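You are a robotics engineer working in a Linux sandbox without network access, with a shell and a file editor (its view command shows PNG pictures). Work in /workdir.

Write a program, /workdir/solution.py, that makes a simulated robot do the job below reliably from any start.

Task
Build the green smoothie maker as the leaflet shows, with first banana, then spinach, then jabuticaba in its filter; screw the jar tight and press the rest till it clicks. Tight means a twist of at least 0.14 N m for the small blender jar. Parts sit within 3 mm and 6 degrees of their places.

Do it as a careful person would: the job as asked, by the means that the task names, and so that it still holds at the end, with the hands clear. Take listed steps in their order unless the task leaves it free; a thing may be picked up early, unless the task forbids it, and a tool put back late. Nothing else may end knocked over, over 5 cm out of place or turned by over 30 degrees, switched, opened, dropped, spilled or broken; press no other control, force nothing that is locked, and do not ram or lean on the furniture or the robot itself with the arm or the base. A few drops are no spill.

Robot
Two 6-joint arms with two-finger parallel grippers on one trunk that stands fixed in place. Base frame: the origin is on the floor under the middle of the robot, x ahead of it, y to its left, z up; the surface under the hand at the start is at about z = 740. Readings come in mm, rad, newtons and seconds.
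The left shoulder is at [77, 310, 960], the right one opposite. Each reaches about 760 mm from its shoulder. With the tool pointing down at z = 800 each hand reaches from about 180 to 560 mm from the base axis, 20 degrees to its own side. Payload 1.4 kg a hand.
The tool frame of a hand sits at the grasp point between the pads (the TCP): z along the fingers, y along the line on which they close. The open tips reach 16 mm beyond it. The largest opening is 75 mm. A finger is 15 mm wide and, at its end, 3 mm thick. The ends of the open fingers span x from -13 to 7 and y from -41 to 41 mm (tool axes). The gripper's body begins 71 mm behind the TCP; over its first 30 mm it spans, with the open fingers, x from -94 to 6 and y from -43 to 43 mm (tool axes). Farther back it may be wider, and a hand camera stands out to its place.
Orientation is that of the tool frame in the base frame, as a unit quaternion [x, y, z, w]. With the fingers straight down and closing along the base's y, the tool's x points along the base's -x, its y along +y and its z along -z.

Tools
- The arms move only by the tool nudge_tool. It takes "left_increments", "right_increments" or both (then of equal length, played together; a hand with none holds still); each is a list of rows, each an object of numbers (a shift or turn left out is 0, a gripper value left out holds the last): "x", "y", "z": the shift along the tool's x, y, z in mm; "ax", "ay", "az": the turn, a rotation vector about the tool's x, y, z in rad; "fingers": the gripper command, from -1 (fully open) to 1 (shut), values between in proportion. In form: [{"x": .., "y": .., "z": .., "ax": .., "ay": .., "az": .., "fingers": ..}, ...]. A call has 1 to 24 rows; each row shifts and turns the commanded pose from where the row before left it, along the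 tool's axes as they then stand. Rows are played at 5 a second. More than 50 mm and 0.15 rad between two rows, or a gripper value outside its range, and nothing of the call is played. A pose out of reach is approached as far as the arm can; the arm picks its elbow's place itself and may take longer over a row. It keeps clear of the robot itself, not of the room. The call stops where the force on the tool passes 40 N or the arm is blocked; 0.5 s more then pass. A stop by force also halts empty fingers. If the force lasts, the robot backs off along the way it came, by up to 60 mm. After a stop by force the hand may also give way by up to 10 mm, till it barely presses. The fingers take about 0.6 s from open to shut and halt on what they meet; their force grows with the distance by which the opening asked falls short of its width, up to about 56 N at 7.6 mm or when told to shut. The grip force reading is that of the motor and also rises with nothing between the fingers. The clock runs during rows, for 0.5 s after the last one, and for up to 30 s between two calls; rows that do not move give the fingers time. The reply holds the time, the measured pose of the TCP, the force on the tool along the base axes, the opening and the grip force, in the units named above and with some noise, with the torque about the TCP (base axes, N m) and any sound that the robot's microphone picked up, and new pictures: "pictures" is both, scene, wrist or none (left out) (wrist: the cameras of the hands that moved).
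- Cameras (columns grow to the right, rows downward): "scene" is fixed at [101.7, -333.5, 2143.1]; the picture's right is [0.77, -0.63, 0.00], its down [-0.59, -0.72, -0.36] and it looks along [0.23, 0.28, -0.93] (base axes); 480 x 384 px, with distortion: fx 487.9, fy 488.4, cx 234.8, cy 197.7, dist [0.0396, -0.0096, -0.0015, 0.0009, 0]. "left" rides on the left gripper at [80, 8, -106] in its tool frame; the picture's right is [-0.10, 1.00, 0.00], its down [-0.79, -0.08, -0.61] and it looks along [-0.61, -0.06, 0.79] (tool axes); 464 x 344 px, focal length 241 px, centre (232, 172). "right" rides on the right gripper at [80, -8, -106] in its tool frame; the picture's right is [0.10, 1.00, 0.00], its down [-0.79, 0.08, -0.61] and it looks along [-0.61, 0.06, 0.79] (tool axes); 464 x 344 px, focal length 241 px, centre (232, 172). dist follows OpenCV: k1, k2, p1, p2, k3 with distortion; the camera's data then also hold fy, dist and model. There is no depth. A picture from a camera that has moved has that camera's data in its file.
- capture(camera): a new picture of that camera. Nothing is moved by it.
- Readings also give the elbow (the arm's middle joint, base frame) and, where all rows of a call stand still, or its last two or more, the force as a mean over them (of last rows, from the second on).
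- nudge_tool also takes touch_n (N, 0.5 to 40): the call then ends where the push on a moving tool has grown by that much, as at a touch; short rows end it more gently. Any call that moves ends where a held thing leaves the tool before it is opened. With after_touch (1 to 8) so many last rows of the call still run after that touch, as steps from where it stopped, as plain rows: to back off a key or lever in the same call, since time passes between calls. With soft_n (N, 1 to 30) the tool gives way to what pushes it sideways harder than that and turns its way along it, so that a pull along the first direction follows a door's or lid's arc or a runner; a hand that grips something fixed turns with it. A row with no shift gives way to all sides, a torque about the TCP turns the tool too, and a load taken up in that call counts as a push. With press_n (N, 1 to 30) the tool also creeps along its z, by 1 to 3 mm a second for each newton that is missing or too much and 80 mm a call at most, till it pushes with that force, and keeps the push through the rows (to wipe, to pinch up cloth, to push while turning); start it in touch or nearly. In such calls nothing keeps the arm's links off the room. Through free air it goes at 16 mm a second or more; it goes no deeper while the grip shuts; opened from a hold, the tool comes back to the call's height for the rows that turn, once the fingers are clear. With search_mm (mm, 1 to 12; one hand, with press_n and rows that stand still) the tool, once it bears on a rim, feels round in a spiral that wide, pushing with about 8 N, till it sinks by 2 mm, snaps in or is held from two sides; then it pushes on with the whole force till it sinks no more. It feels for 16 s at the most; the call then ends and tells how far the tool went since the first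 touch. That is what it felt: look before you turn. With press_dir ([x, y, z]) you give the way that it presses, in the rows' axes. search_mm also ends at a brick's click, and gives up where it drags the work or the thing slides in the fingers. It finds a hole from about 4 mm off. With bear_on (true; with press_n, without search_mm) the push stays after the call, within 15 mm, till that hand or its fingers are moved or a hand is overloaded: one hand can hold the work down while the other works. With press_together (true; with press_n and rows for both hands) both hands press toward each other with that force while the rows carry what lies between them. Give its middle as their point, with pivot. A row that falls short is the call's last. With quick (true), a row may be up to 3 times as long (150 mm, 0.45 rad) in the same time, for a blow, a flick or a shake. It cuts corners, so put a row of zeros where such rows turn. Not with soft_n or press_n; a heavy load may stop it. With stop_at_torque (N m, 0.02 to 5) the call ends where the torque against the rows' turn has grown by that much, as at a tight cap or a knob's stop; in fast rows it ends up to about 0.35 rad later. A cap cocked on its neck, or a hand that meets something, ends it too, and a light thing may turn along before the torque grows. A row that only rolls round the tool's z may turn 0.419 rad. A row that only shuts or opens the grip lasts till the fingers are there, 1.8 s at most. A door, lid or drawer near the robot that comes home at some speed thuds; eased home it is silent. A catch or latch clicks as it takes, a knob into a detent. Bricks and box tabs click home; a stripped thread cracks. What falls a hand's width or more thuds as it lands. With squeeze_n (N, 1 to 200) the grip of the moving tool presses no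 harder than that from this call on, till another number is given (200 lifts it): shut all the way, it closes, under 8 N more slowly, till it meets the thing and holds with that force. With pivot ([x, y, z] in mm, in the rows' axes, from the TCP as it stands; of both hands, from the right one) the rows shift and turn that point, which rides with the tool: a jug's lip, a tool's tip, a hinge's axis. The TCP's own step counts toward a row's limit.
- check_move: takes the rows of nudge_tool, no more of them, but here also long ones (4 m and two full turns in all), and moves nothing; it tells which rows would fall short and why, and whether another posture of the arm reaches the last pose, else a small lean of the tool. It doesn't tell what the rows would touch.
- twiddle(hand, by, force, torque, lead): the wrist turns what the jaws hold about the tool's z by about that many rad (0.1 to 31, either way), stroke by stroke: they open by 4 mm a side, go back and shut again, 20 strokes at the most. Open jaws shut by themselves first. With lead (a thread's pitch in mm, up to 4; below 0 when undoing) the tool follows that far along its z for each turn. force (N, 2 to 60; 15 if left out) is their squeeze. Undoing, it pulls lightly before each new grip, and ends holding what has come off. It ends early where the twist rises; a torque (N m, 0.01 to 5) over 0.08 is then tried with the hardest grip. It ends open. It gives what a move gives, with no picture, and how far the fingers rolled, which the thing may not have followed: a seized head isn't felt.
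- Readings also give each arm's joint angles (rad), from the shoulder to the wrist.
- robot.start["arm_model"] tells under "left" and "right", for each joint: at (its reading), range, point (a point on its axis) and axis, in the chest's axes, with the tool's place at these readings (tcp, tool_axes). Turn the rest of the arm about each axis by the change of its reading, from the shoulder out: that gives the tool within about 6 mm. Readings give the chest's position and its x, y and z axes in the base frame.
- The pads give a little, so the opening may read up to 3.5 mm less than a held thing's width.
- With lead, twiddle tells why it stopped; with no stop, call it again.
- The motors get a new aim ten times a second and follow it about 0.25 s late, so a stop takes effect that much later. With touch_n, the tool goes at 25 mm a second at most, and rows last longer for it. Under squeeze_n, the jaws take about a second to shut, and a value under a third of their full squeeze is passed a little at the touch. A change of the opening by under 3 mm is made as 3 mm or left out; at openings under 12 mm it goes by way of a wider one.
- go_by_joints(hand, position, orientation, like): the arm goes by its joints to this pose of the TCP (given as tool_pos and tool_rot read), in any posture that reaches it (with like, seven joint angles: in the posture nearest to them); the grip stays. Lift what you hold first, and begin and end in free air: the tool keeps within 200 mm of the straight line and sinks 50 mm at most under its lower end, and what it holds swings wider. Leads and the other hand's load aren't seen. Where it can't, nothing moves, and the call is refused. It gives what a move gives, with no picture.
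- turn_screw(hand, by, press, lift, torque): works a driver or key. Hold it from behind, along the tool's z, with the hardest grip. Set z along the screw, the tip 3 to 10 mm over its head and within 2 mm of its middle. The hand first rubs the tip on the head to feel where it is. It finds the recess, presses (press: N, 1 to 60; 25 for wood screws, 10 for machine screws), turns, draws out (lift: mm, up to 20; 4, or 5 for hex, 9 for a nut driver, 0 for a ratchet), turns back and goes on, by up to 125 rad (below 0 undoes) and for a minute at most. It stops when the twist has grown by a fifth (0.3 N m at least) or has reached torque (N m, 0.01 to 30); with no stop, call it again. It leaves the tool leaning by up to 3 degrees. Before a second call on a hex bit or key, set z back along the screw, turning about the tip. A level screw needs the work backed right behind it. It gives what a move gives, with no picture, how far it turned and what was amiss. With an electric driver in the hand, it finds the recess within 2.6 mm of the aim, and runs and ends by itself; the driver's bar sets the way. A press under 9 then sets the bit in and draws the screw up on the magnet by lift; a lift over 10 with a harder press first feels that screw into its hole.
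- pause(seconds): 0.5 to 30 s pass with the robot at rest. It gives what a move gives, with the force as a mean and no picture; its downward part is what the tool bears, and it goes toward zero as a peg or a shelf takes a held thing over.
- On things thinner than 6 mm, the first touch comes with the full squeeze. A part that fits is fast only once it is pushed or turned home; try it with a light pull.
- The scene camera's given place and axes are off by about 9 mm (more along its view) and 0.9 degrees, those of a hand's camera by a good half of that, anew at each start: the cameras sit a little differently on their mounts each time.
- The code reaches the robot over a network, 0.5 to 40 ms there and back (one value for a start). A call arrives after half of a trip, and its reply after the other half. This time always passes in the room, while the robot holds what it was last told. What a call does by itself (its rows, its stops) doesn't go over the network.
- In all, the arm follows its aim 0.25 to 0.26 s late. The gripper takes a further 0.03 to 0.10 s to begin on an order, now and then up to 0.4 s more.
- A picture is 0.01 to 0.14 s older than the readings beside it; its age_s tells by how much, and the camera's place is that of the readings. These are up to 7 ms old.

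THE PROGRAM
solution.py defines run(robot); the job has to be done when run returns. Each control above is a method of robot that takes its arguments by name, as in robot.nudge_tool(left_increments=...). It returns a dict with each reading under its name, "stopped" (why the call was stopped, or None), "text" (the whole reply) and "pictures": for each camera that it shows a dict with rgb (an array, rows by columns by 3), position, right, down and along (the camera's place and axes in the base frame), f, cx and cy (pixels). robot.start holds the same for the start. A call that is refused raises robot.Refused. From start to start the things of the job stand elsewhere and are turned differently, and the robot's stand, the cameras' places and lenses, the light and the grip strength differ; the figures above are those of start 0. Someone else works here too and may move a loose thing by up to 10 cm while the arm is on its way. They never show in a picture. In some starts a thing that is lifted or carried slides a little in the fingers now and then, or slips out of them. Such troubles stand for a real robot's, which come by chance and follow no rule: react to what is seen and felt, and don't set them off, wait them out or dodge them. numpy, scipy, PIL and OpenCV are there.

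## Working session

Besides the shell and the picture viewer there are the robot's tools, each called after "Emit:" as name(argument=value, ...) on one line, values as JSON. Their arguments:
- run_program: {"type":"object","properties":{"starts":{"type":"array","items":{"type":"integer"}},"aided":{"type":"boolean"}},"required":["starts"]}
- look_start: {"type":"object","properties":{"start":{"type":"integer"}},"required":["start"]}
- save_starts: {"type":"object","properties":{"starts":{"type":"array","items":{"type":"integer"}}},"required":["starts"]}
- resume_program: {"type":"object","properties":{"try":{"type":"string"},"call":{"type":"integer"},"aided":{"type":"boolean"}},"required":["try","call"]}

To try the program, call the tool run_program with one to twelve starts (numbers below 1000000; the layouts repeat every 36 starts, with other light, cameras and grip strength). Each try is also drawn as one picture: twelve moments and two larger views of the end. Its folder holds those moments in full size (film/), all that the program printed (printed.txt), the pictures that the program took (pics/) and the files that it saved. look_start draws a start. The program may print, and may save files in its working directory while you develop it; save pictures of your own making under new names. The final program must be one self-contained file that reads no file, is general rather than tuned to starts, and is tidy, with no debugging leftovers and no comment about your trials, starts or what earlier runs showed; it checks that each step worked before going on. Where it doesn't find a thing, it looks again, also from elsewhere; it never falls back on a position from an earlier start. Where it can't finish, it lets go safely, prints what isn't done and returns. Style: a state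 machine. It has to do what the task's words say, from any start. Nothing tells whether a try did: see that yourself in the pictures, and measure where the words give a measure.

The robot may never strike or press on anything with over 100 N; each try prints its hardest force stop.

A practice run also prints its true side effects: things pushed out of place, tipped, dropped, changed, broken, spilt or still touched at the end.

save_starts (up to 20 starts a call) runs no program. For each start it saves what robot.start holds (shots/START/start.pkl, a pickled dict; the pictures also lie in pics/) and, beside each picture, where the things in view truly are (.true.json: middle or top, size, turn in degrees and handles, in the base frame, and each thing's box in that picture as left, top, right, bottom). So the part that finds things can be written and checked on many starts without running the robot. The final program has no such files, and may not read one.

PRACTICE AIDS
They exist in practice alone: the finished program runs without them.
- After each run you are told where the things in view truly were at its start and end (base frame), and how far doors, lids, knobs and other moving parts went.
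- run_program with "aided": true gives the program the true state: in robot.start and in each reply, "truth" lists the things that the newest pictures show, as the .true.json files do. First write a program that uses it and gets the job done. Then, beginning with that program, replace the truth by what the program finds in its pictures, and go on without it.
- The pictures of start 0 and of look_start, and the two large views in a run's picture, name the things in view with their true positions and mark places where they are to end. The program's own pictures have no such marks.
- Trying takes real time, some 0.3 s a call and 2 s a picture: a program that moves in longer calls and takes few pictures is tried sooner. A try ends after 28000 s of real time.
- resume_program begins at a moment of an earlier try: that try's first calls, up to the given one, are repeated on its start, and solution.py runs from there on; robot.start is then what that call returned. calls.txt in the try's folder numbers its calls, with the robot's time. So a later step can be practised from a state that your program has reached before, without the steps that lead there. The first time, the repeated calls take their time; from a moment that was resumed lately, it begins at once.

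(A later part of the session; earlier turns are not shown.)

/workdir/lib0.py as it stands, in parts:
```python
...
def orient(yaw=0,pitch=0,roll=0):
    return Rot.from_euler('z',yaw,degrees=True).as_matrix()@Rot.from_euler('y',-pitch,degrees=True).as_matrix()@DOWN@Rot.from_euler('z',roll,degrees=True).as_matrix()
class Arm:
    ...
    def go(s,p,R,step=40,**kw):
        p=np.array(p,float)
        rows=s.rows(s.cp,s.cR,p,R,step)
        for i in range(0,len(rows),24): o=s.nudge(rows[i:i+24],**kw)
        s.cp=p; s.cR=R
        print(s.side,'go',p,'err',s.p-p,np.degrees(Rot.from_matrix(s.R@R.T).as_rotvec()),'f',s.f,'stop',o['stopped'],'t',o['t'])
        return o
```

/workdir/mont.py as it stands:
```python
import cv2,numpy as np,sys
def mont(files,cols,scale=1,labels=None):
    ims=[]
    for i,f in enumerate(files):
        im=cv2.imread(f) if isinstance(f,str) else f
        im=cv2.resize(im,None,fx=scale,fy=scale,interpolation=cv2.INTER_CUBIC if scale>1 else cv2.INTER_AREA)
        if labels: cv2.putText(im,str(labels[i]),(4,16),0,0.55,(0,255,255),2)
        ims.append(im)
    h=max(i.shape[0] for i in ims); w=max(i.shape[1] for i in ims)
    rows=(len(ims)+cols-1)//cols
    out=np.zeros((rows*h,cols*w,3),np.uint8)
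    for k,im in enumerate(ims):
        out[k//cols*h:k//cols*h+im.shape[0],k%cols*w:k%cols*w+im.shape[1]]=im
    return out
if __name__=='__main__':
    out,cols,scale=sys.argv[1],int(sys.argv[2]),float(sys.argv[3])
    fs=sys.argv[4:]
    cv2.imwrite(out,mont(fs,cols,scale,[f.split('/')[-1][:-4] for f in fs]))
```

View /workdir/v/a.png

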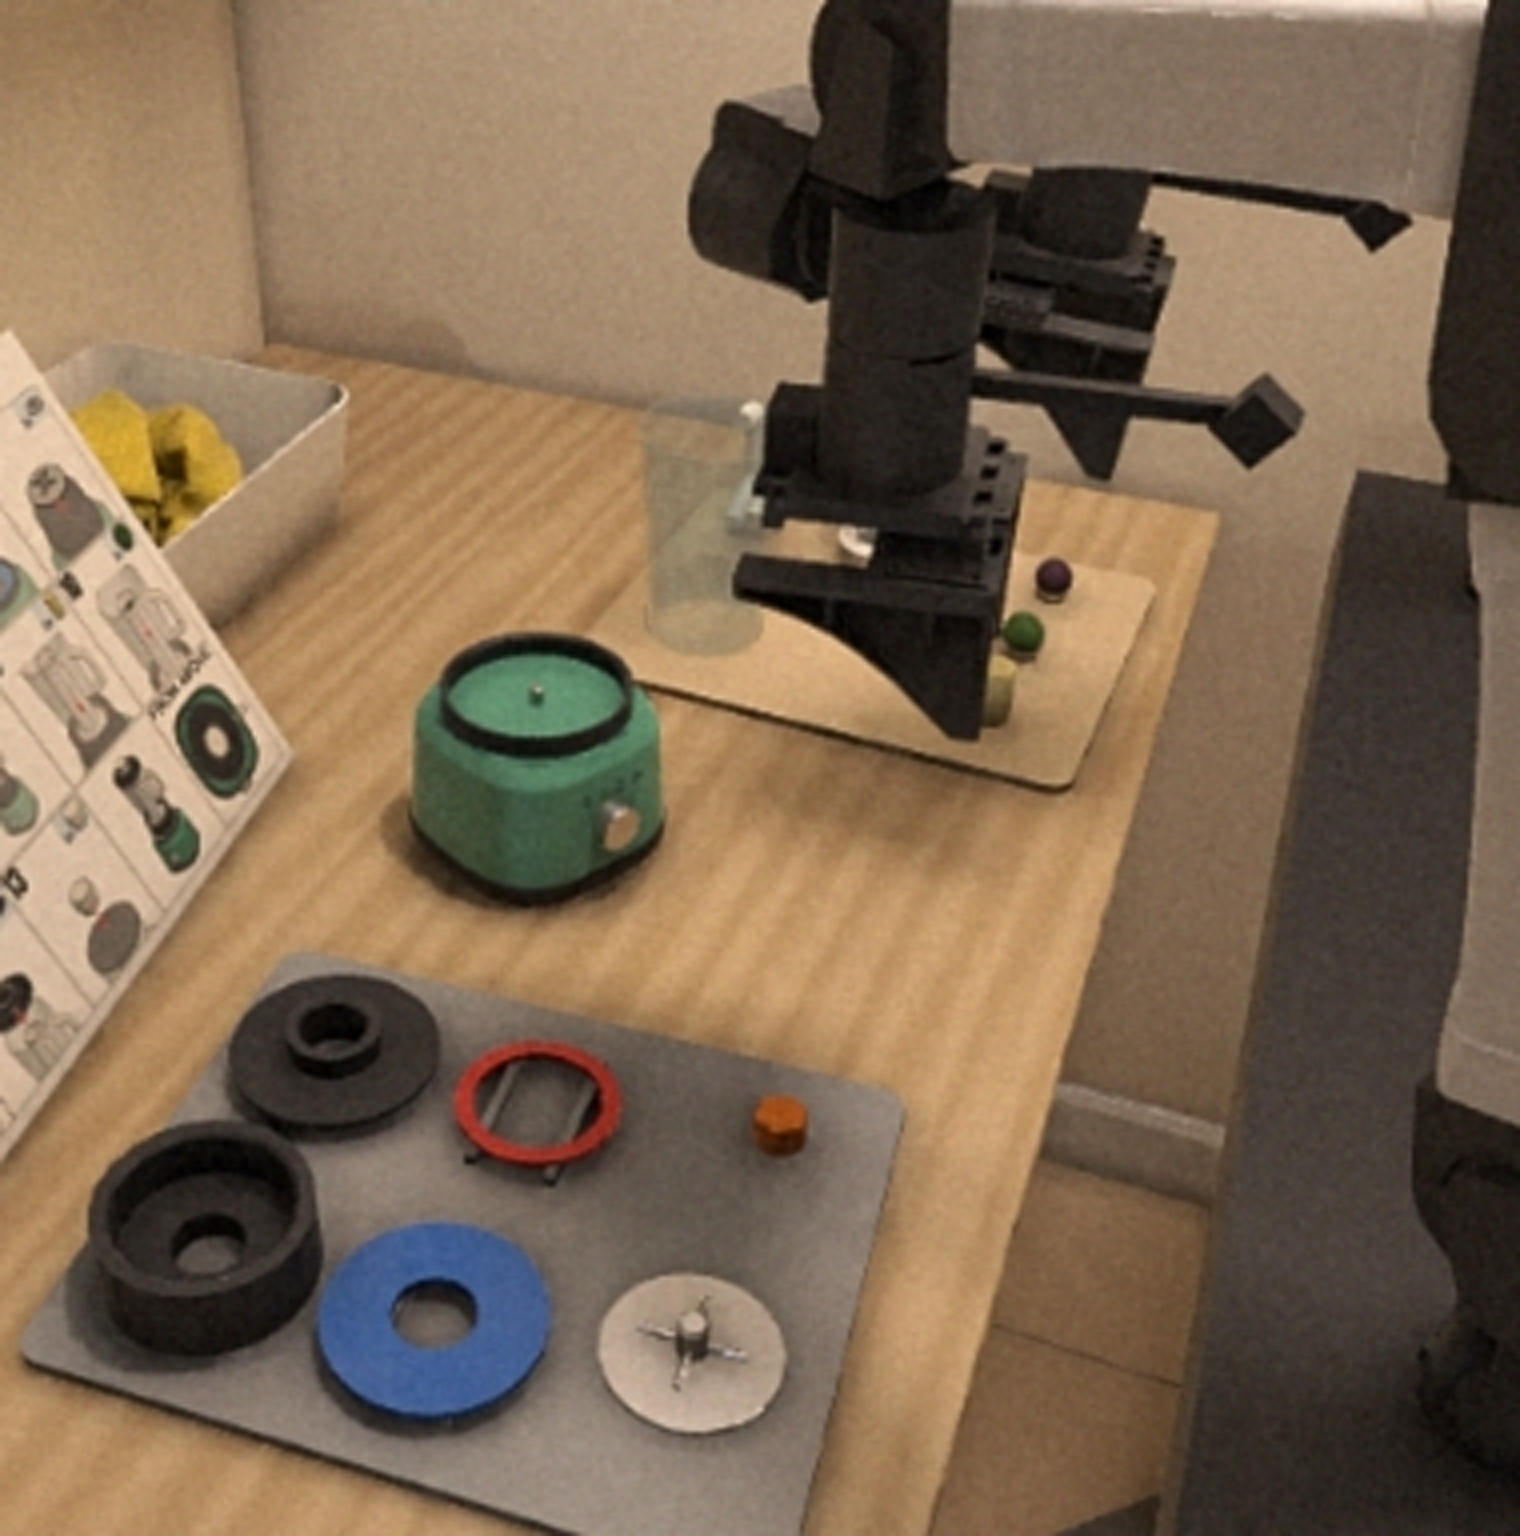

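View /workdir/v/b.png

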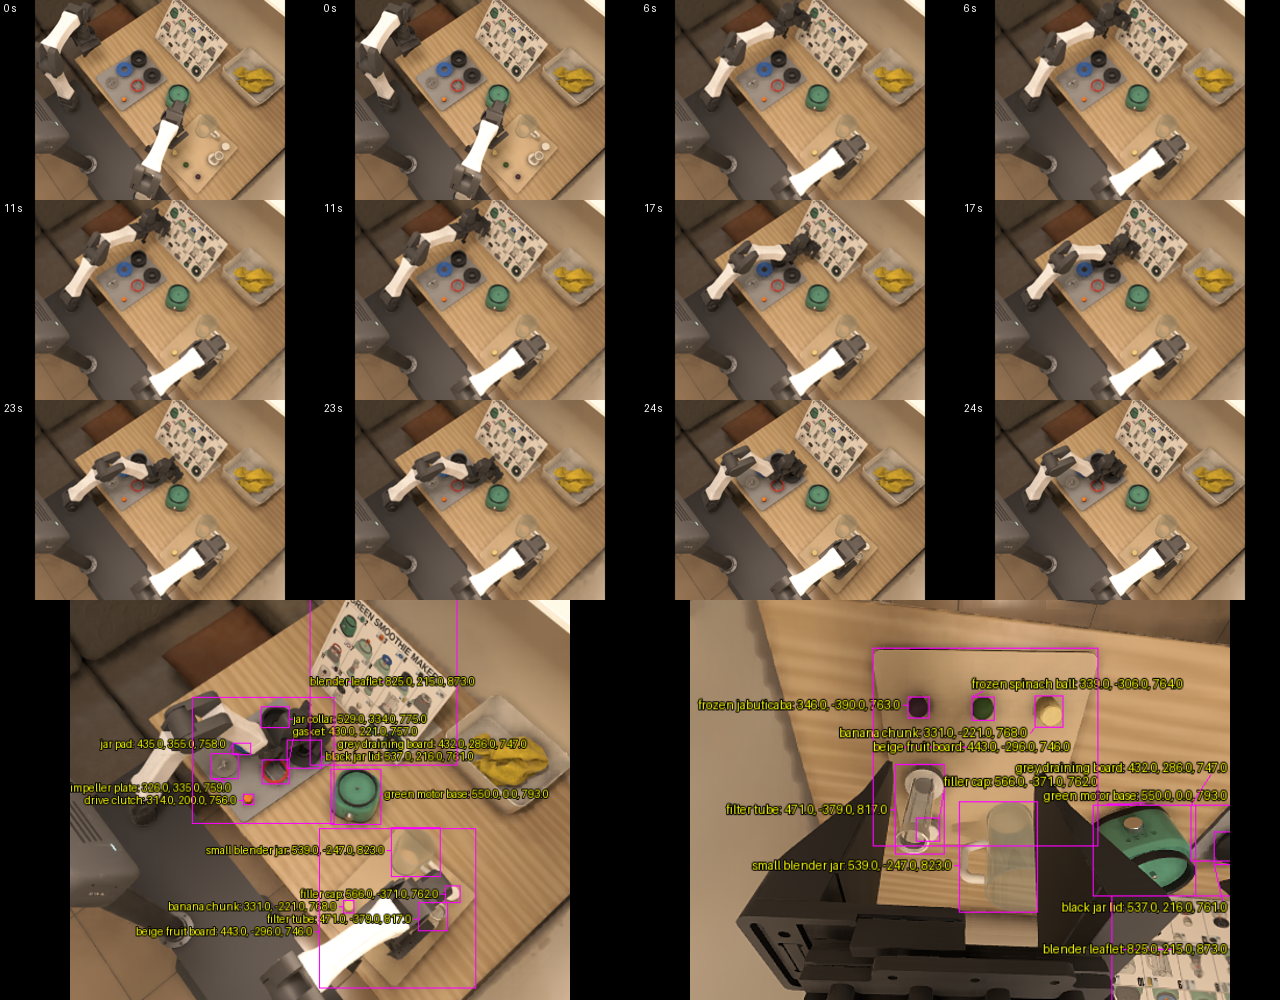

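```bash
cd /workdir; cat >> lib0.py <<'E'
CAM={'left':np.array([80,8,-106.]),'right':np.array([80,-8,-106.])}
def view(side,target,dist,pitch,yaw=None,off=20,roll=0):
    target=np.array(target,float)
    if yaw is None: yaw=np.degrees(np.arctan2(target[1]-(300 if side=='left' else -300),target[0]-60))
    R=orient(yaw,pitch,roll)
    d=R@np.array([-np.sin(np.radians(off)),0,np.cos(np.radians(off))])
    return target-d*dist-R@CAM[side],R
LOG=[]
def snap(a,tag=''):
    o=a.r.capture(camera=a.side); pic=o['pictures'][a.side]
    LOG.append(dict(tag=tag,side=a.side,pic=pic,p=a.p,R=a.R,q=a.q,w=a.w,cp=a.cp,f=a.f))
E
cat lib0.py > solution.py; cat >> solution.py <<'E'
def run(robot):
    L=Arm(robot,'left'); R=Arm(robot,'right')
    T={t['name']:np.array(t['centre']) for t in robot.start['truth']}
    pickle.dump(robot.start['truth'],open('truth.pkl','wb'))
    R.go([290,-330,1020],orient())
    def look(a,name,dist,pitch,**kw):
        p,Rr=view(a.side,T[name],dist,pitch,**kw)
        if p[2]<(830 if a is L else 815): p[2]=(830 if a is L else 815)
        a.go(p,Rr); a.cp=a.cp if np.linalg.norm(a.p-p)<15 else a.p.copy(); snap(a,name)
    look(L,'grey draining board',380,0)
    for n in ('drive clutch','impeller plate','gasket','jar pad','jar collar','black jar lid'):
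        look(L,n,190,5)
        look(L,n,230,30)
    look(L,'grey draining board',330,10,yaw=30)
    look(L,'grey draining board',330,10,yaw=-30)
    look(L,'gasket',260,15,yaw=0,roll=60)
    look(L,'gasket',260,15,yaw=0,roll=-60)
    T['top']=T['green motor base']+[0,0,50]
    L.go([400,200,950],orient(-20,25))
    look(L,'top',260,25); look(L,'top',200,35); look(L,'top',200,55)
    L.go([400,200,980],orient(-20,25))
    L.go([290,330,1020],orient())
    look(R,'frozen spinach ball',300,0)
    look(R,'beige fruit board',420,0)
    T['jt']=T['small blender jar']+[0,0,50];T['ft']=T['filter tube']+[0,0,50]
    look(R,'jt',280,15); look(R,'ft',250,15);
    look(R,'small blender jar',300,45); look(R,'filter tube',280,45)
    R.go([400,-200,1000],orient(20,25))
    look(R,'top',260,25); look(R,'top',200,35); look(R,'top',200,55)
    R.go([350,-200,950],orient(20,25))
    look(R,'banana chunk',190,0)
    pickle.dump(LOG,open('log.pkl','wb'))
E
```

```text
(no output)
```

Emit:
run_program(starts=[0], aided=true)

```text
start 0: the program ran to its end; ended at 57 s after 66 calls; force stops 0; side effects: none; picture: runs/007_start0/film.png
truly, at the start (base frame, mm): green motor base middle [550.0, 0.0, 793.0], turned -57.0 degrees; jar pad middle [435.0, 355.0, 758.0], turned -92.0 degrees; impeller plate middle [326.0, 335.0, 759.0], turned -92.0 degrees; gasket middle [430.0, 221.0, 757.0], turned -92.0 degrees; filter tube middle [471.0, -379.0, 817.0], turned -85.0 degrees; banana chunk middle [331.0, -221.0, 768.0], turned -85.0 degrees; frozen spinach ball middle [339.0, -306.0, 764.0], turned -85.0 degrees; frozen jabuticaba middle [346.0, -390.0, 763.0], turned -85.0 degrees; drive clutch middle [314.0, 200.0, 756.0], turned -92.0 degrees; jar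 collar middle [543.0, 351.0, 769.0], turned -92.0 degrees; small blender jar middle [539.0, -247.0, 823.0], turned -85.0 degrees; black jar lid middle [537.0, 216.0, 761.0], turned -92.0 degrees; filler cap middle [566.0, -371.0, 762.0], turned -85.0 degrees; beige fruit board middle [443.0, -296.0, 746.0], turned -85.0 degrees; grey draining board middle [432.0, 286.0, 747.0], turned -92.0 degrees
truly, at the end (base frame, mm): green motor base middle [550.0, 0.0, 793.0], turned -57.0 degrees; jar pad middle [435.0, 355.0, 758.0], turned -92.0 degrees; impeller plate middle [326.0, 335.0, 759.0], turned -92.0 degrees; gasket middle [430.0, 221.0, 757.0], turned -92.0 degrees; filter tube middle [471.0, -379.0, 817.0], turned -85.0 degrees; banana chunk middle [331.0, -221.0, 768.0], turned -85.0 degrees; frozen spinach ball middle [339.0, -306.0, 764.0], turned -85.0 degrees; frozen jabuticaba middle [346.0, -390.0, 763.0], turned -85.0 degrees; drive clutch middle [314.0, 200.0, 756.0], turned -92.0 degrees; jar collar middle [543.0, 351.0, 769.0], turned -92.0 degrees; small blender jar middle [539.0, -247.0, 823.0], turned -85.0 degrees; black jar lid middle [537.0, 216.0, 761.0], turned -92.0 degrees; filler cap middle [566.0, -371.0, 762.0], turned -85.0 degrees; beige fruit board middle [443.0, -296.0, 746.0], turned -85.0 degrees; grey draining board middle [432.0, 286.0, 747.0], turned -92.0 degrees
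1.1 -0.1] f [ 3.7 -0.1  0. ] stop None t 18.4
left go [544.1 206.6 834.6] err [ 5.1 -0.1  6.6] [-0.  -1.6  0.1] f [-8.1  1.8 -0.2] stop None t 20.0
left go [482.5 217.5 857. ] err [ 2.4 -0.1  2.3] [-0.1 -0.  -0.1] f [ 4.   0.8 -0.1] stop None t 21.3
left go [377.3 245.2 942.3] err [-0.6 -0.8 -1.5] [-0.   0.4 -0.3] f [ 3.1 -1.1  0.9] stop None t 23.2
left go [369.3 313.  942.3] err [ 1.7  0.3 -0.6] [ 0.6 -0.2 -0.2] f [ 2.  -0.7  0. ] stop None t 25.6
left go [383.2 224.7 887.7] err [ 0.4 -0.3  3.1] [-0.4 -0.3  0.1] f [ 2.6 -0.1  1.2] stop None t 27.1
left go [396.6 209.3 891.2] err [-0.4 -1.  -0.1] [ 0.2  0.1 -0.5] f [ 4.6 -0.1  0.8] stop None t 31.2
left go [400. 200. 950.] err [-0.5  1.5 -2.9] [0.  0.4 0.4] f [ 1.6 -0.5  0. ] stop None t 34.2
left go [489.1  27.9 964.6] err [-0.7 -0.4  1.7] [-0.3 -0.1 -0.2] f [-5.8  4.9 -2.9] stop None t 35.7
left go [513.8  12.8 916.8] err [-2.   0.  -5.7] [ 0.4  0.5 -0.2] f [ 4.1 -3.2  1.4] stop None t 36.6
left go [494.3  24.8 899.5] err [ 0.2 -0.2 -2.4] [0.3 0.4 0. ] f [ 4.6 -3.3 -1.3] stop None t 37.7
left go [400. 200. 980.] err [-0.5  0.3 -2.4] [0.4 0.4 0. ] f [-1.6  1.2 -1.6] stop None t 39.5
left go [ 290.  330. 1020.] err [ 0.1 -0.4 -1.3] [-0.2 -0.1  0.1] f [ 0.8 -0.3 -0.4] stop None t 41.0
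right go [ 316.6 -297.5  939.9] err [-1.9 -0.8  2.4] [ 0.1 -0.   0.1] f [-3.5 -0.4 -1.9] stop None t 42.1
right go [ 379.3 -288.7 1034.7] err [ -8.7  -2.3 -14.8] [-0.1 -0.5 -0.3] f [ 5.3 -0.5  2.2] stop None t 43.2
right go [ 482.6 -245.2 1020.7] err [-2.1  0.3  2. ] [ 0.3 -0.2 -0.4] f [-6.7 -0.9 -3.8] stop None t 44.6
right go [ 434.5 -363.8  990.1] err [-1.1  1.1 -1.8] [ 0.1  0.3 -0.3] f [0.8 0.9 1.8] stop None t 45.9
right go [ 398.6 -254.5  931.4] err [-0.9 -0.2  0.3] [ 0.3  0.2 -0.4] f [3.9 2.  0.6] stop None t 47.7
right go [ 352.5 -348.1  916.9] err [ 0.3  0.7 -0.4] [ 0.1  0.2 -0. ] f [2.  1.  0.8] stop None t 48.8
right go [ 400. -200. 1000.] err [-0.6 -0.4  0.3] [ 0.  -0.6 -0.6] f [-4.8 -1.5 -2.8] stop None t 50.6
right go [489.1 -27.9 964.6] err [-0.8  0.1  2.2] [ 0.3 -0.2 -0.2] f [-8.  -3.6 -3.2] stop None t 52.1
right go [513.8 -12.8 916.8] err [-0.6 -0.3 -4. ] [-0.3  0.7 -0.4] f [2.2 1.1 1.4] stop None t 53.0
right go [494.3 -24.8 899.5] err [ 0.8  0.8 -3.3] [ 0.2  0.3 -0.4] f [ 2.7  2.1 -0.5] stop None t 54.1
right go [ 350. -200.  950.] err [ 2.3  2.8 -0.3] [ 0.2 -0.4 -0.2] f [ 3.1  1.5 -0.4] stop None t 55.9
right go [ 343.2 -209.1  840.5] err [0.3 2.7 0.2] [ 0.1 -0.5  0.3] f [-4.1 -1.3 -0.1] stop None t 57.2
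```

```bash
cd /workdir; python3 -c "
from mont import *
import pickle
L=pickle.load(open('runs/007_start0/log.pkl','rb'))
ims=[cv2.rotate(l['pic']['rgb'][:,:,::-1].copy(),cv2.ROTATE_180) for l in L]
print(len(L))
cv2.imwrite('v/a.png',mont([i[130:344,110:350] for i in ims[1:13]],4,2,list(range(1,13))))
cv2.imwrite('v/b.png',mont([i[60:] for i in ims[17:29]],4,1.05,list(range(17,29))))
"
```

```text
30
```

View /workdir/v/a.png

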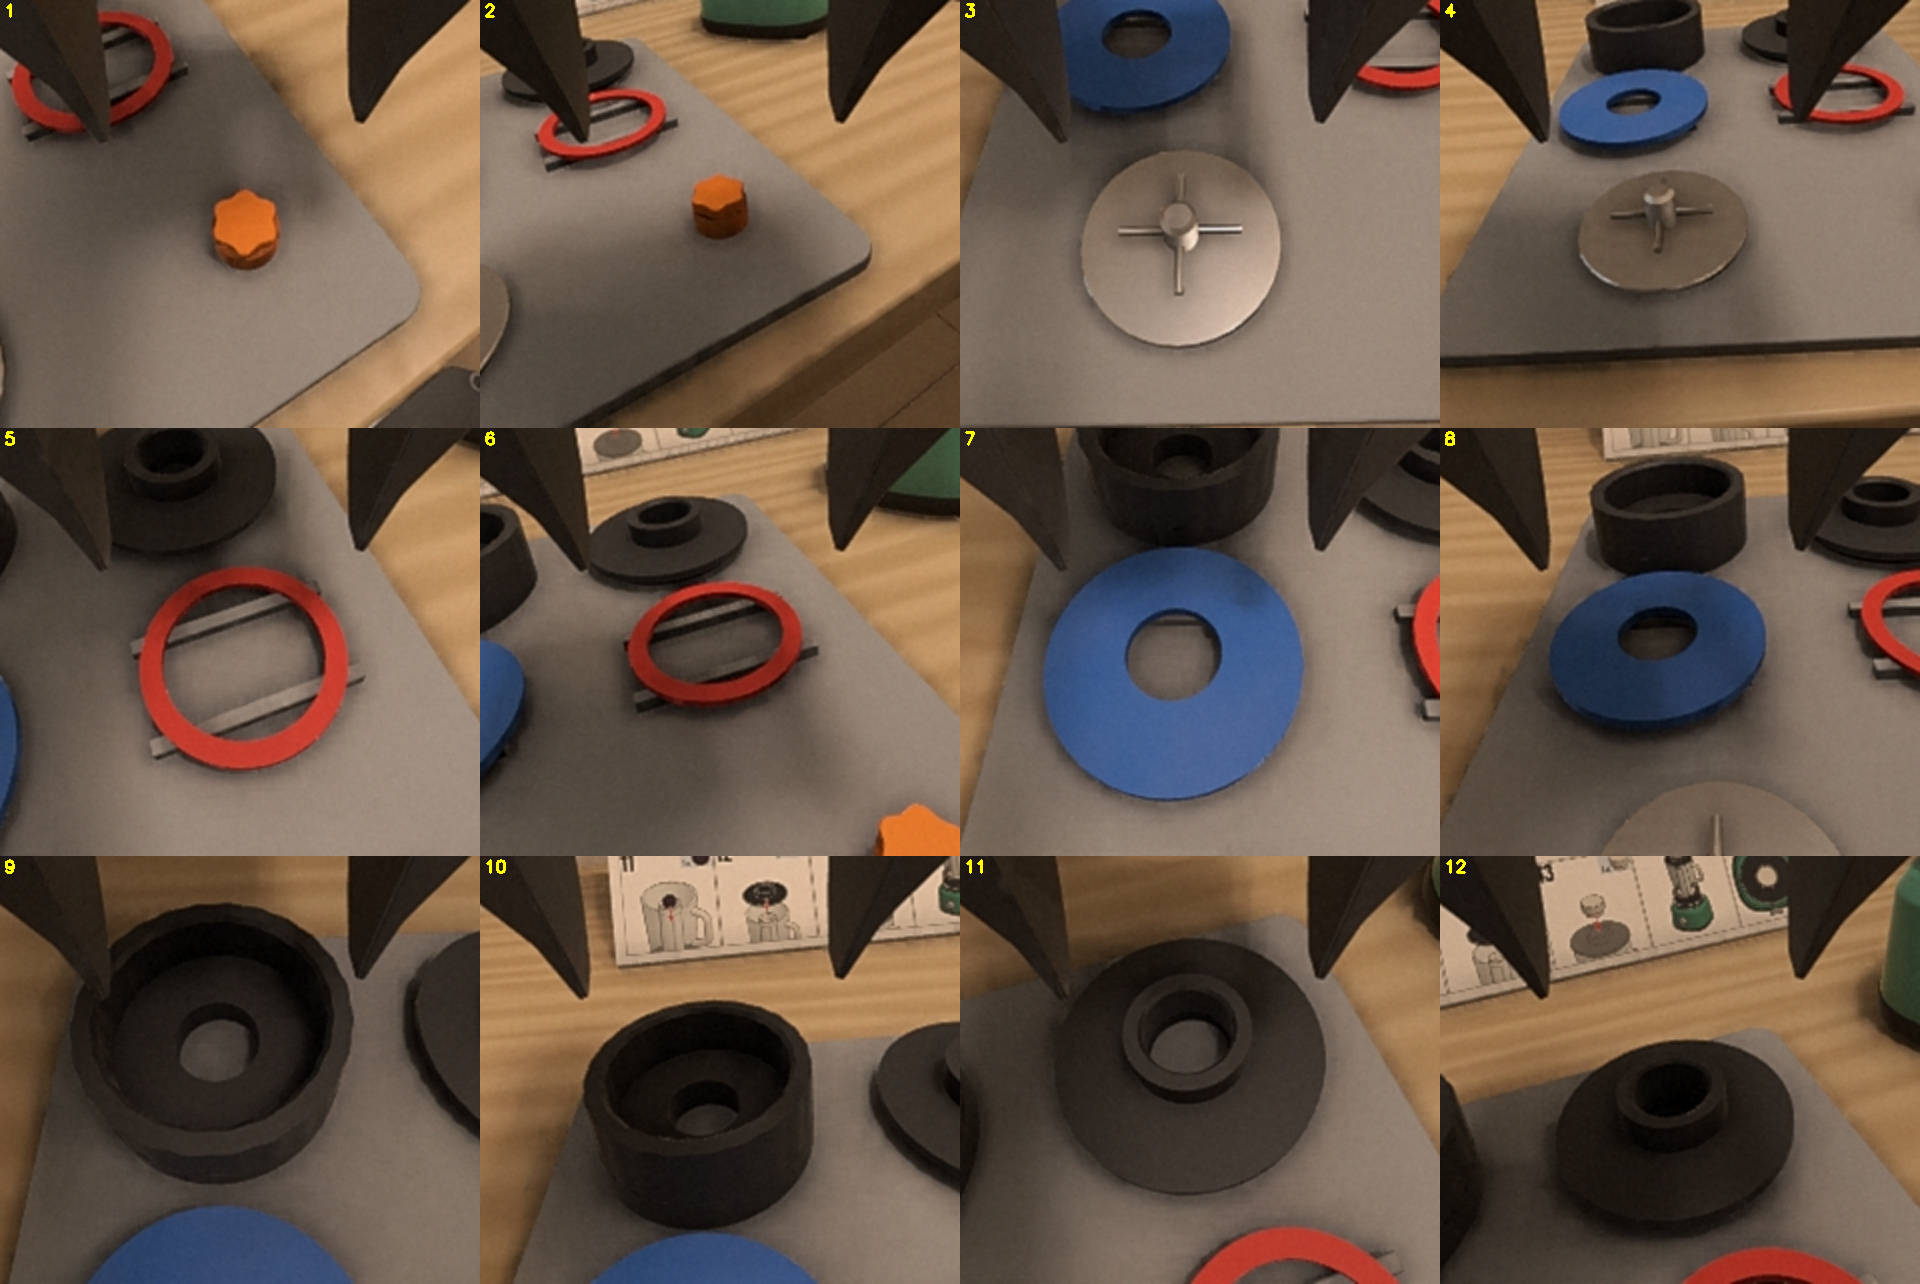

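View /workdir/v/b.png

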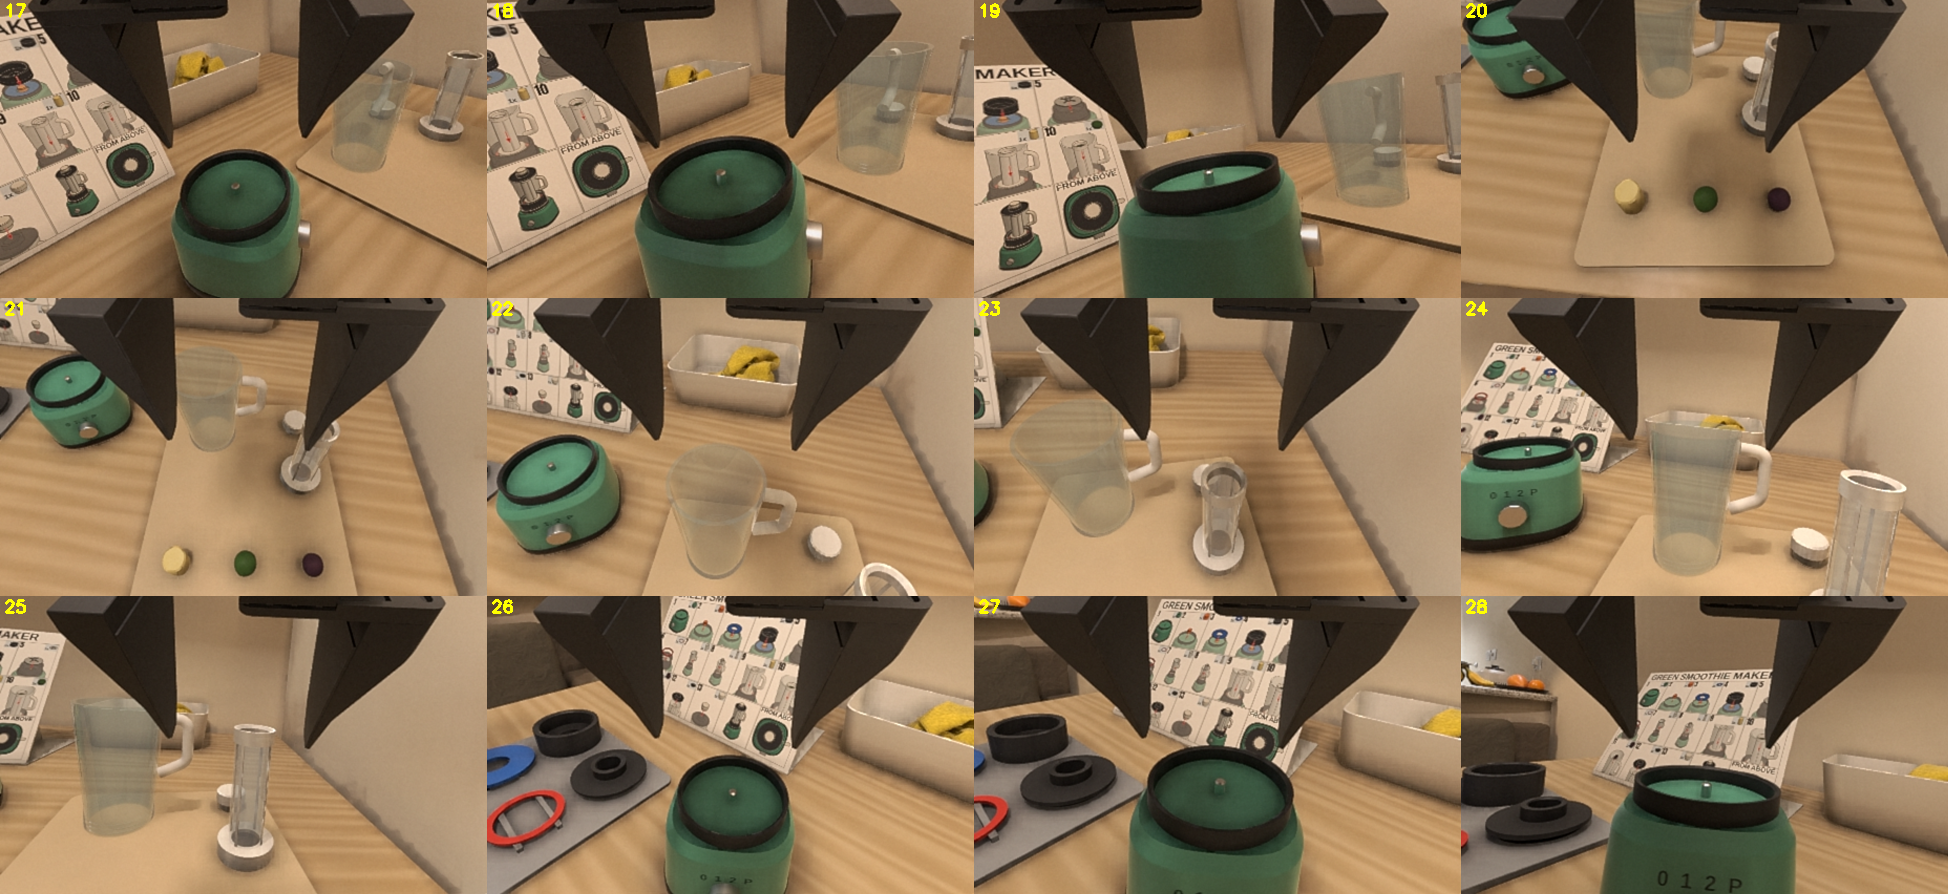

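```bash
cd /workdir; cat > fit0.py <<'E'
import numpy as np,cv2,pickle
from scipy.spatial.transform import Rotation as Rot
from scipy.optimize import least_squares
from scipy.ndimage import map_coordinates
np.set_printoptions(precision=2,suppress=True,linewidth=170)
class Cam:
    def __init__(s,R,p,f=241.,cx=232.,cy=172.): s.R=R;s.p=p;s.f=f;s.c=np.array([cx,cy])
    def proj(s,X):
        Y=(X-s.p)@s.R
        return Y[:,:2]/np.maximum(Y[:,2:],1)*s.f+s.c
    def moved(s,d): return Cam(Rot.from_rotvec(d[3:]).as_matrix()@s.R,s.p+d[:3],s.f,*s.c)
def cam_of(pic):
    R=Rot.from_matrix(np.array([pic['right'],pic['down'],pic['along']]).T).as_matrix()
    return Cam(R,np.array(pic['position'],float),pic['f'],pic['cx'],pic['cy'])
# solids: (rin,rout,z0,z1) ; edges (r,z)
PARTS={
'jar pad':dict(z0=755,solids=[(18,50,0,6)],edges=[(50,6),(18,6),(50,0),(18,0)]),
'gasket':dict(z0=755,solids=[(31,40,0,4)],edges=[(40,4),(31,4),(40,0),(31,0)]),
'impeller plate':dict(z0=748,solids=[(0,40,0,2),(0,6.5,2,22)],edges=[(40,2),(6.5,22),(6.5,2)]),
'jar collar':dict(z0=748,solids=[(41.5,50,0,42),(17,50,0,14)],edges=[(50,42),(41.5,42),(50,0),(41.5,14),(17,14),(17,0)]),
'black jar lid':dict(z0=748,solids=[(17,46,0,8),(17,53,8,13),(17,23,13,27)],edges=[(53,13),(53,8),(23,27),(17,27),(23,13),(17,0)]),
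'drive clutch':dict(z0=748,solids=[(0,13,0,17)],edges=[(13,0),(12,17)]),
'green motor base':dict(z0=740,solids=[(0,62,0,94),(52,58,94,106),(0,4,94,104)],edges=[(58,106),(52,106),(58,94),(52,94),(4,104)]),
'filter tube':dict(z0=748,solids=[(17,30.5,0,14),(17,22,125,139)],edges=[(30.5,0),(30.5,14),(22,139),(17,139),(22,125)]),
'filler cap':dict(z0=748,solids=[(0,17,0,14),(0,21,14,28)],edges=[(21,28),(21,14),(17,0)]),
'small blender jar':dict(z0=748,solids=[],edges=[(40,0),(50,150)]),
}
def inside(P,solids):
    r=np.hypot(P[...,0],P[...,1]); z=P[...,2]; m=np.zeros(r.shape,bool)
    for a,b,c,d in solids: m|=(r>a+.2)&(r<b-.2)&(z>c+.2)&(z<d-.2)
    return m
STEP=np.r_[np.arange(1,20,1.),np.arange(20,160,2.5)]
def samples(scene,cam,fmask,names=None):
    out=[]
    for n,o in scene.items():
        if names and n not in names: continue
        for k,(r,z) in enumerate(PARTS[n]['edges']):
            m=int(max(16,r*1.6)); a=np.arange(m)*2*np.pi/m
            u=np.c_[np.cos(a),np.sin(a),0*a]; X=o+u*r+[0,0,z]; T=np.c_[-u[:,1],u[:,0],0*a]
            uv=cam.proj(X); ok=(((X-cam.p)@cam.R)[:,2]>30)&(uv[:,0]>4)&(uv[:,0]<459)&(uv[:,1]>4)&(uv[:,1]<339)
            if not ok.any(): continue
            X,T,u,uv=X[ok],T[ok],u[ok],uv[ok]
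            d=cam.p-X; d/=np.linalg.norm(d,axis=1)[:,None]
            P=X[:,None]+d[:,None]*STEP[None,:,None]; ok=~fmask[uv[:,1].astype(int),uv[:,0].astype(int)]
            for n2,o2 in scene.items(): ok&=~inside(P-o2,PARTS[n2]['solids']).any(1)
            for i in np.where(ok)[0]: out.append((n,k,X[i],T[i],u[i]))
    return out
def feat(rgb): return np.sqrt(cv2.GaussianBlur(rgb.astype(np.float32),(0,0),0.6)+4)
def profile(F,uv,N,w,st=0.5):
    t=np.arange(-w-1,w+1.01,st); P=uv[:,None]+N[:,None]*t[None,:,None]; Tn=np.c_[-N[:,1],N[:,0]][:,None]
    v=sum(cv2.remap(F,(P+k*Tn)[...,0].astype(np.float32),(P+k*Tn)[...,1].astype(np.float32),cv2.INTER_LINEAR,borderMode=cv2.BORDER_REPLICATE) for k in(-1,0,1))/3
    g=np.linalg.norm(v[:,2:]-v[:,:-2],axis=2)
    return t[1:-1],g
def measure(F,uv,N,w):
    t,g=profile(F,uv,N,w)
    pk=(g[:,1:-1]>=g[:,:-2])&(g[:,1:-1]>g[:,2:])
    sc=np.where(pk,np.minimum(g[:,1:-1],1.0)*np.exp(-0.5*(t[1:-1]/(0.6*w))**2),0)
    i=sc.argmax(1)+1; r=np.arange(len(i)); a,b,c=g[r,i-1],g[r,i],g[r,i+1]
    return t[i]+0.5*0.5*(a-c)/np.minimum(a-2*b+c,-1e-6),np.where(sc.max(1)>0,b,0)
def normals(cam,X,T):
    uv=cam.proj(X); t=cam.proj(X+T*.1)-uv; t/=np.linalg.norm(t,axis=1)[:,None]+1e-9
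    return uv,np.c_[t[:,1],-t[:,0]]
def finger_mask(side):
    import glob
    ims=[cv2.imread(f).max(2) for f in glob.glob(f'runs/007_start0/pics/*_{side}.png')]
    m=np.percentile(ims,75,axis=0)<85
    m[:125]=0
    return cv2.dilate(m.astype(np.uint8),np.ones((7,7)))>0
def fit_cam(rgb,cam,scene,fmask,use=None,coarse=True):
    F=feat(rgb)
    if coarse:
        S=samples(scene,cam,fmask*False); X=np.array([s[2] for s in S]);T=np.array([s[3] for s in S])
        G=cv2.GaussianBlur(F,(0,0),1.5); gx=cv2.Sobel(G,-1,1,0);gy=cv2.Sobel(G,-1,0,1); gx[fmask]=0;gy[fmask]=0
        best=(-1,None)
        for a in np.arange(-8,8.1,.5):
          for b in np.arange(-8,8.1,.5):
           for c in (-3,0,3):
            c2=cam.moved(np.r_[0,0,0,cam.R@np.radians([a,b,c])]); uv,N=normals(c2,X,T)
            ok=(uv[:,0]>0)&(uv[:,0]<463)&(uv[:,1]>0)&(uv[:,1]<343); i=np.round(uv[ok]).astype(int);N=N[ok]
            s=np.minimum(np.linalg.norm(gx[i[:,1],i[:,0]]*N[:,:1]+gy[i[:,1],i[:,0]]*N[:,1:],axis=1),6).sum()
            if s>best[0]: best=(s,c2)
        cam=best[1]
    for w in (6,6,4,4,3,2,2,1.5):
        S=[s for s in samples(scene,cam,fmask) if use is None or (s[0],s[1]) in use]
        X=np.array([s[2] for s in S]);T=np.array([s[3] for s in S]); uv,N=normals(cam,X,T)
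        t,g=measure(F,uv,N,w); ok=g>0.15; m=(uv+N*t[:,None])[ok];X=X[ok];N=N[ok]
        r=least_squares(lambda d:((cam.moved(d*[1,1,1,.005,.005,.005]).proj(X)-m)*N).sum(1),np.zeros(6),loss='cauchy',f_scale=w/5)
        cam=cam.moved(r.x*[1,1,1,.005,.005,.005])
    return cam,r.fun
def draw(rgb,cam,scene,fmask,sc=3):
    im=cv2.resize(rgb[:,:,::-1],None,fx=sc,fy=sc,interpolation=cv2.INTER_CUBIC)
    im=(255*(im/255.)**0.6).astype(np.uint8)
    S=samples(scene,cam,fmask)
    for u in cam.proj(np.array([s[2] for s in S])): cv2.circle(im,tuple(np.round((u+.5)*sc-.5).astype(int)),1,(0,255,0),-1)
    return cv2.rotate(im,cv2.ROTATE_180)
def scene_of(truth): return {t['name']:np.array([*t['centre'][:2],PARTS[t['name']]['z0']],float) for t in truth if t['name'] in PARTS}
E
cat > t1.py <<'E'
from fit0 import *
from mont import mont
L=pickle.load(open('runs/007_start0/log.pkl','rb')); scene=scene_of(pickle.load(open('runs/007_start0/truth.pkl','rb')))
FM={s:finger_mask(s) for s in('left','right')}
out=[];cams=[]
for i,l in enumerate(L):
    c0=cam_of(l['pic']); c,res=fit_cam(l['pic']['rgb'],c0,scene,FM[l['side']])
    cams.append(c)
    print(i,l['side'],len(res),'%.2f'%np.median(abs(res)),c.p-c0.p,np.degrees(Rot.from_matrix(c.R@c0.R.T).as_rotvec()),l['q'][[0,1,3,4,5,6]])
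    out.append(draw(l['pic']['rgb'],c,scene,FM[l['side']],2))
pickle.dump(cams,open('cams.pkl','wb'))
cv2.imwrite('v/a.png',mont([out[i][200:] for i in (0,6,9,12,24,27)],2))
E
time python3 t1.py
```

```text
0 left 959 0.39 [2.81 5.52 7.43] [ 1.22  2.29 -4.64] [0.06 0.37 1.31 1.45 1.57 0.02]
1 left 476 0.58 [3.98 7.97 7.9 ] [ 2.7   1.66 -4.33] [0.4  0.28 2.11 0.65 1.57 0.03]
2 left 787 0.62 [-4.22  9.4   7.45] [ 3.04  1.11 -2.97] [ 0.42 -0.4   2.71  0.32  1.59  0.04]
3 left 483 0.49 [0.17 1.61 6.19] [ 1.02  2.7  -4.39] [-0.1   0.26  2.13  0.66  1.57  0.02]
4 left 734 0.41 [-3.92  0.61 -0.23] [ 2.81  2.7  -3.16] [-0.09 -0.44  2.72  0.35  1.58  0.03]
5 left 699 0.50 [2.88 4.25 5.97] [ 2.41  1.7  -4.74] [0.22 0.63 1.58 0.84 1.58 0.02]
6 left 692 0.42 [-0.47  5.47  1.  ] [ 4.16  1.81 -3.44] [0.23 0.05 2.35 0.22 1.58 0.03]
7 left 649 0.49 [-0.71 -3.09  7.27] [ 1.57  2.45 -4.  ] [-0.12  0.63  1.58  0.84  1.57  0.01]
8 left 663 0.43 [-5.09 -1.28  2.89] [ 2.82  3.12 -3.  ] [-0.12  0.06  2.34  0.23  1.58  0.02]
9 left 325 0.63 [20.3  -3.69  9.01] [ 0.85 15.36 -4.3 ] [-0.09  1.21  0.46  1.36  1.57  0.02]
10 left 462 0.53 [ 3.17 -3.   11.64] [ 3.39  1.93 -2.82] [-0.09  0.41  1.84  0.39  1.58  0.02]
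11 left 436 0.48 [-3.15  6.13  1.64] [ 2.66  6.72 -4.99] [0.19 1.17 0.56 1.3  1.58 0.02]
12 left 514 0.55 [5.96 2.85 8.27] [ 3.41  0.73 -3.43] [0.19 0.41 1.86 0.34 1.58 0.02]
13 left 817 0.37 [-3.72 -1.83  3.14] [ 2.61  2.67 -4.35] [0.14 0.21 1.74 1.07 1.68 0.65]
14 left 1041 0.45 [ 2.65 -0.1   6.65] [ 2.54  2.22 -4.16] [-0.01  0.16  1.79  1.04  1.49 -0.54]
15 left 595 0.45 [8.8  6.54 7.98] [ 3.13  2.2  -4.11] [ 0.36  0.18  2.    0.71  1.66 -0.7 ]
16 left 745 0.41 [-4.35  0.08 -1.34] [ 2.34  2.28 -4.18] [0.17 0.17 2.01 0.7  1.61 1.2 ]
17 left 441 0.53 [-7.94  4.64  2.22] [ 4.38 -0.71 -2.87] [0.57 0.73 0.89 1.07 1.57 0.01]
18 left 373 0.43 [-7.67  0.16  8.84] [ 5.74  1.58 -0.64] [0.57 0.68 1.25 0.61 1.58 0.01]
19 left 413 0.56 [-2.96  4.49 -3.63] [ 6.04  0.37 -0.47] [ 0.57  0.42  1.93 -0.15  1.59  0.01]
20 right 276 0.37 [-8.04  2.84  2.55] [-1.96 -0.87  0.01] [0.   0.11 1.86 1.17 1.57 0.02]
21 right 384 0.45 [-12.82 -11.21 -11.47] [-0.16 -2.09  0.96] [0.03 0.33 1.28 1.53 1.57 0.02]
22 right 336 0.57 [-0.75 -3.03  2.43] [-0.46  1.   -0.12] [0.13 0.59 0.87 1.42 1.57 0.02]
23 right 193 0.46 [ 3.31 -3.1  -2.38] [-0.97  1.28  1.01] [-0.17  0.34  1.37  1.17  1.58  0.03]
24 right 434 0.43 [-3.39 -6.34  1.26] [-0.91  0.12  0.45] [ 0.14 -0.21  2.37  0.2   1.59  0.03]
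25 right 245 0.52 [-6.83  2.06 -1.23] [-0.6  -0.35 -1.01] [-0.15 -0.38  2.54  0.2   1.6   0.03]
26 right 858 0.41 [-6.63 -0.55  5.17] [-2.05 -0.49 -0.89] [0.57 0.73 0.89 1.07 1.58 0.02]
27 right 689 0.41 [-8.14 -2.64  4.78] [-2.13 -0.27 -1.15] [0.57 0.68 1.24 0.62 1.58 0.02]
28 right 571 0.51 [-0.83 -2.76 -1.05] [-1.5   0.17 -0.53] [ 0.57  0.42  1.93 -0.17  1.59  0.02]
29 right 265 0.26 [-5.28  7.44 -5.17] [-0.93 -0.77 -1.06] [0.32 0.39 1.93 0.81 1.57 0.03]
real	0m40.788s
user	0m40.280s
sys	0m0.523s
```

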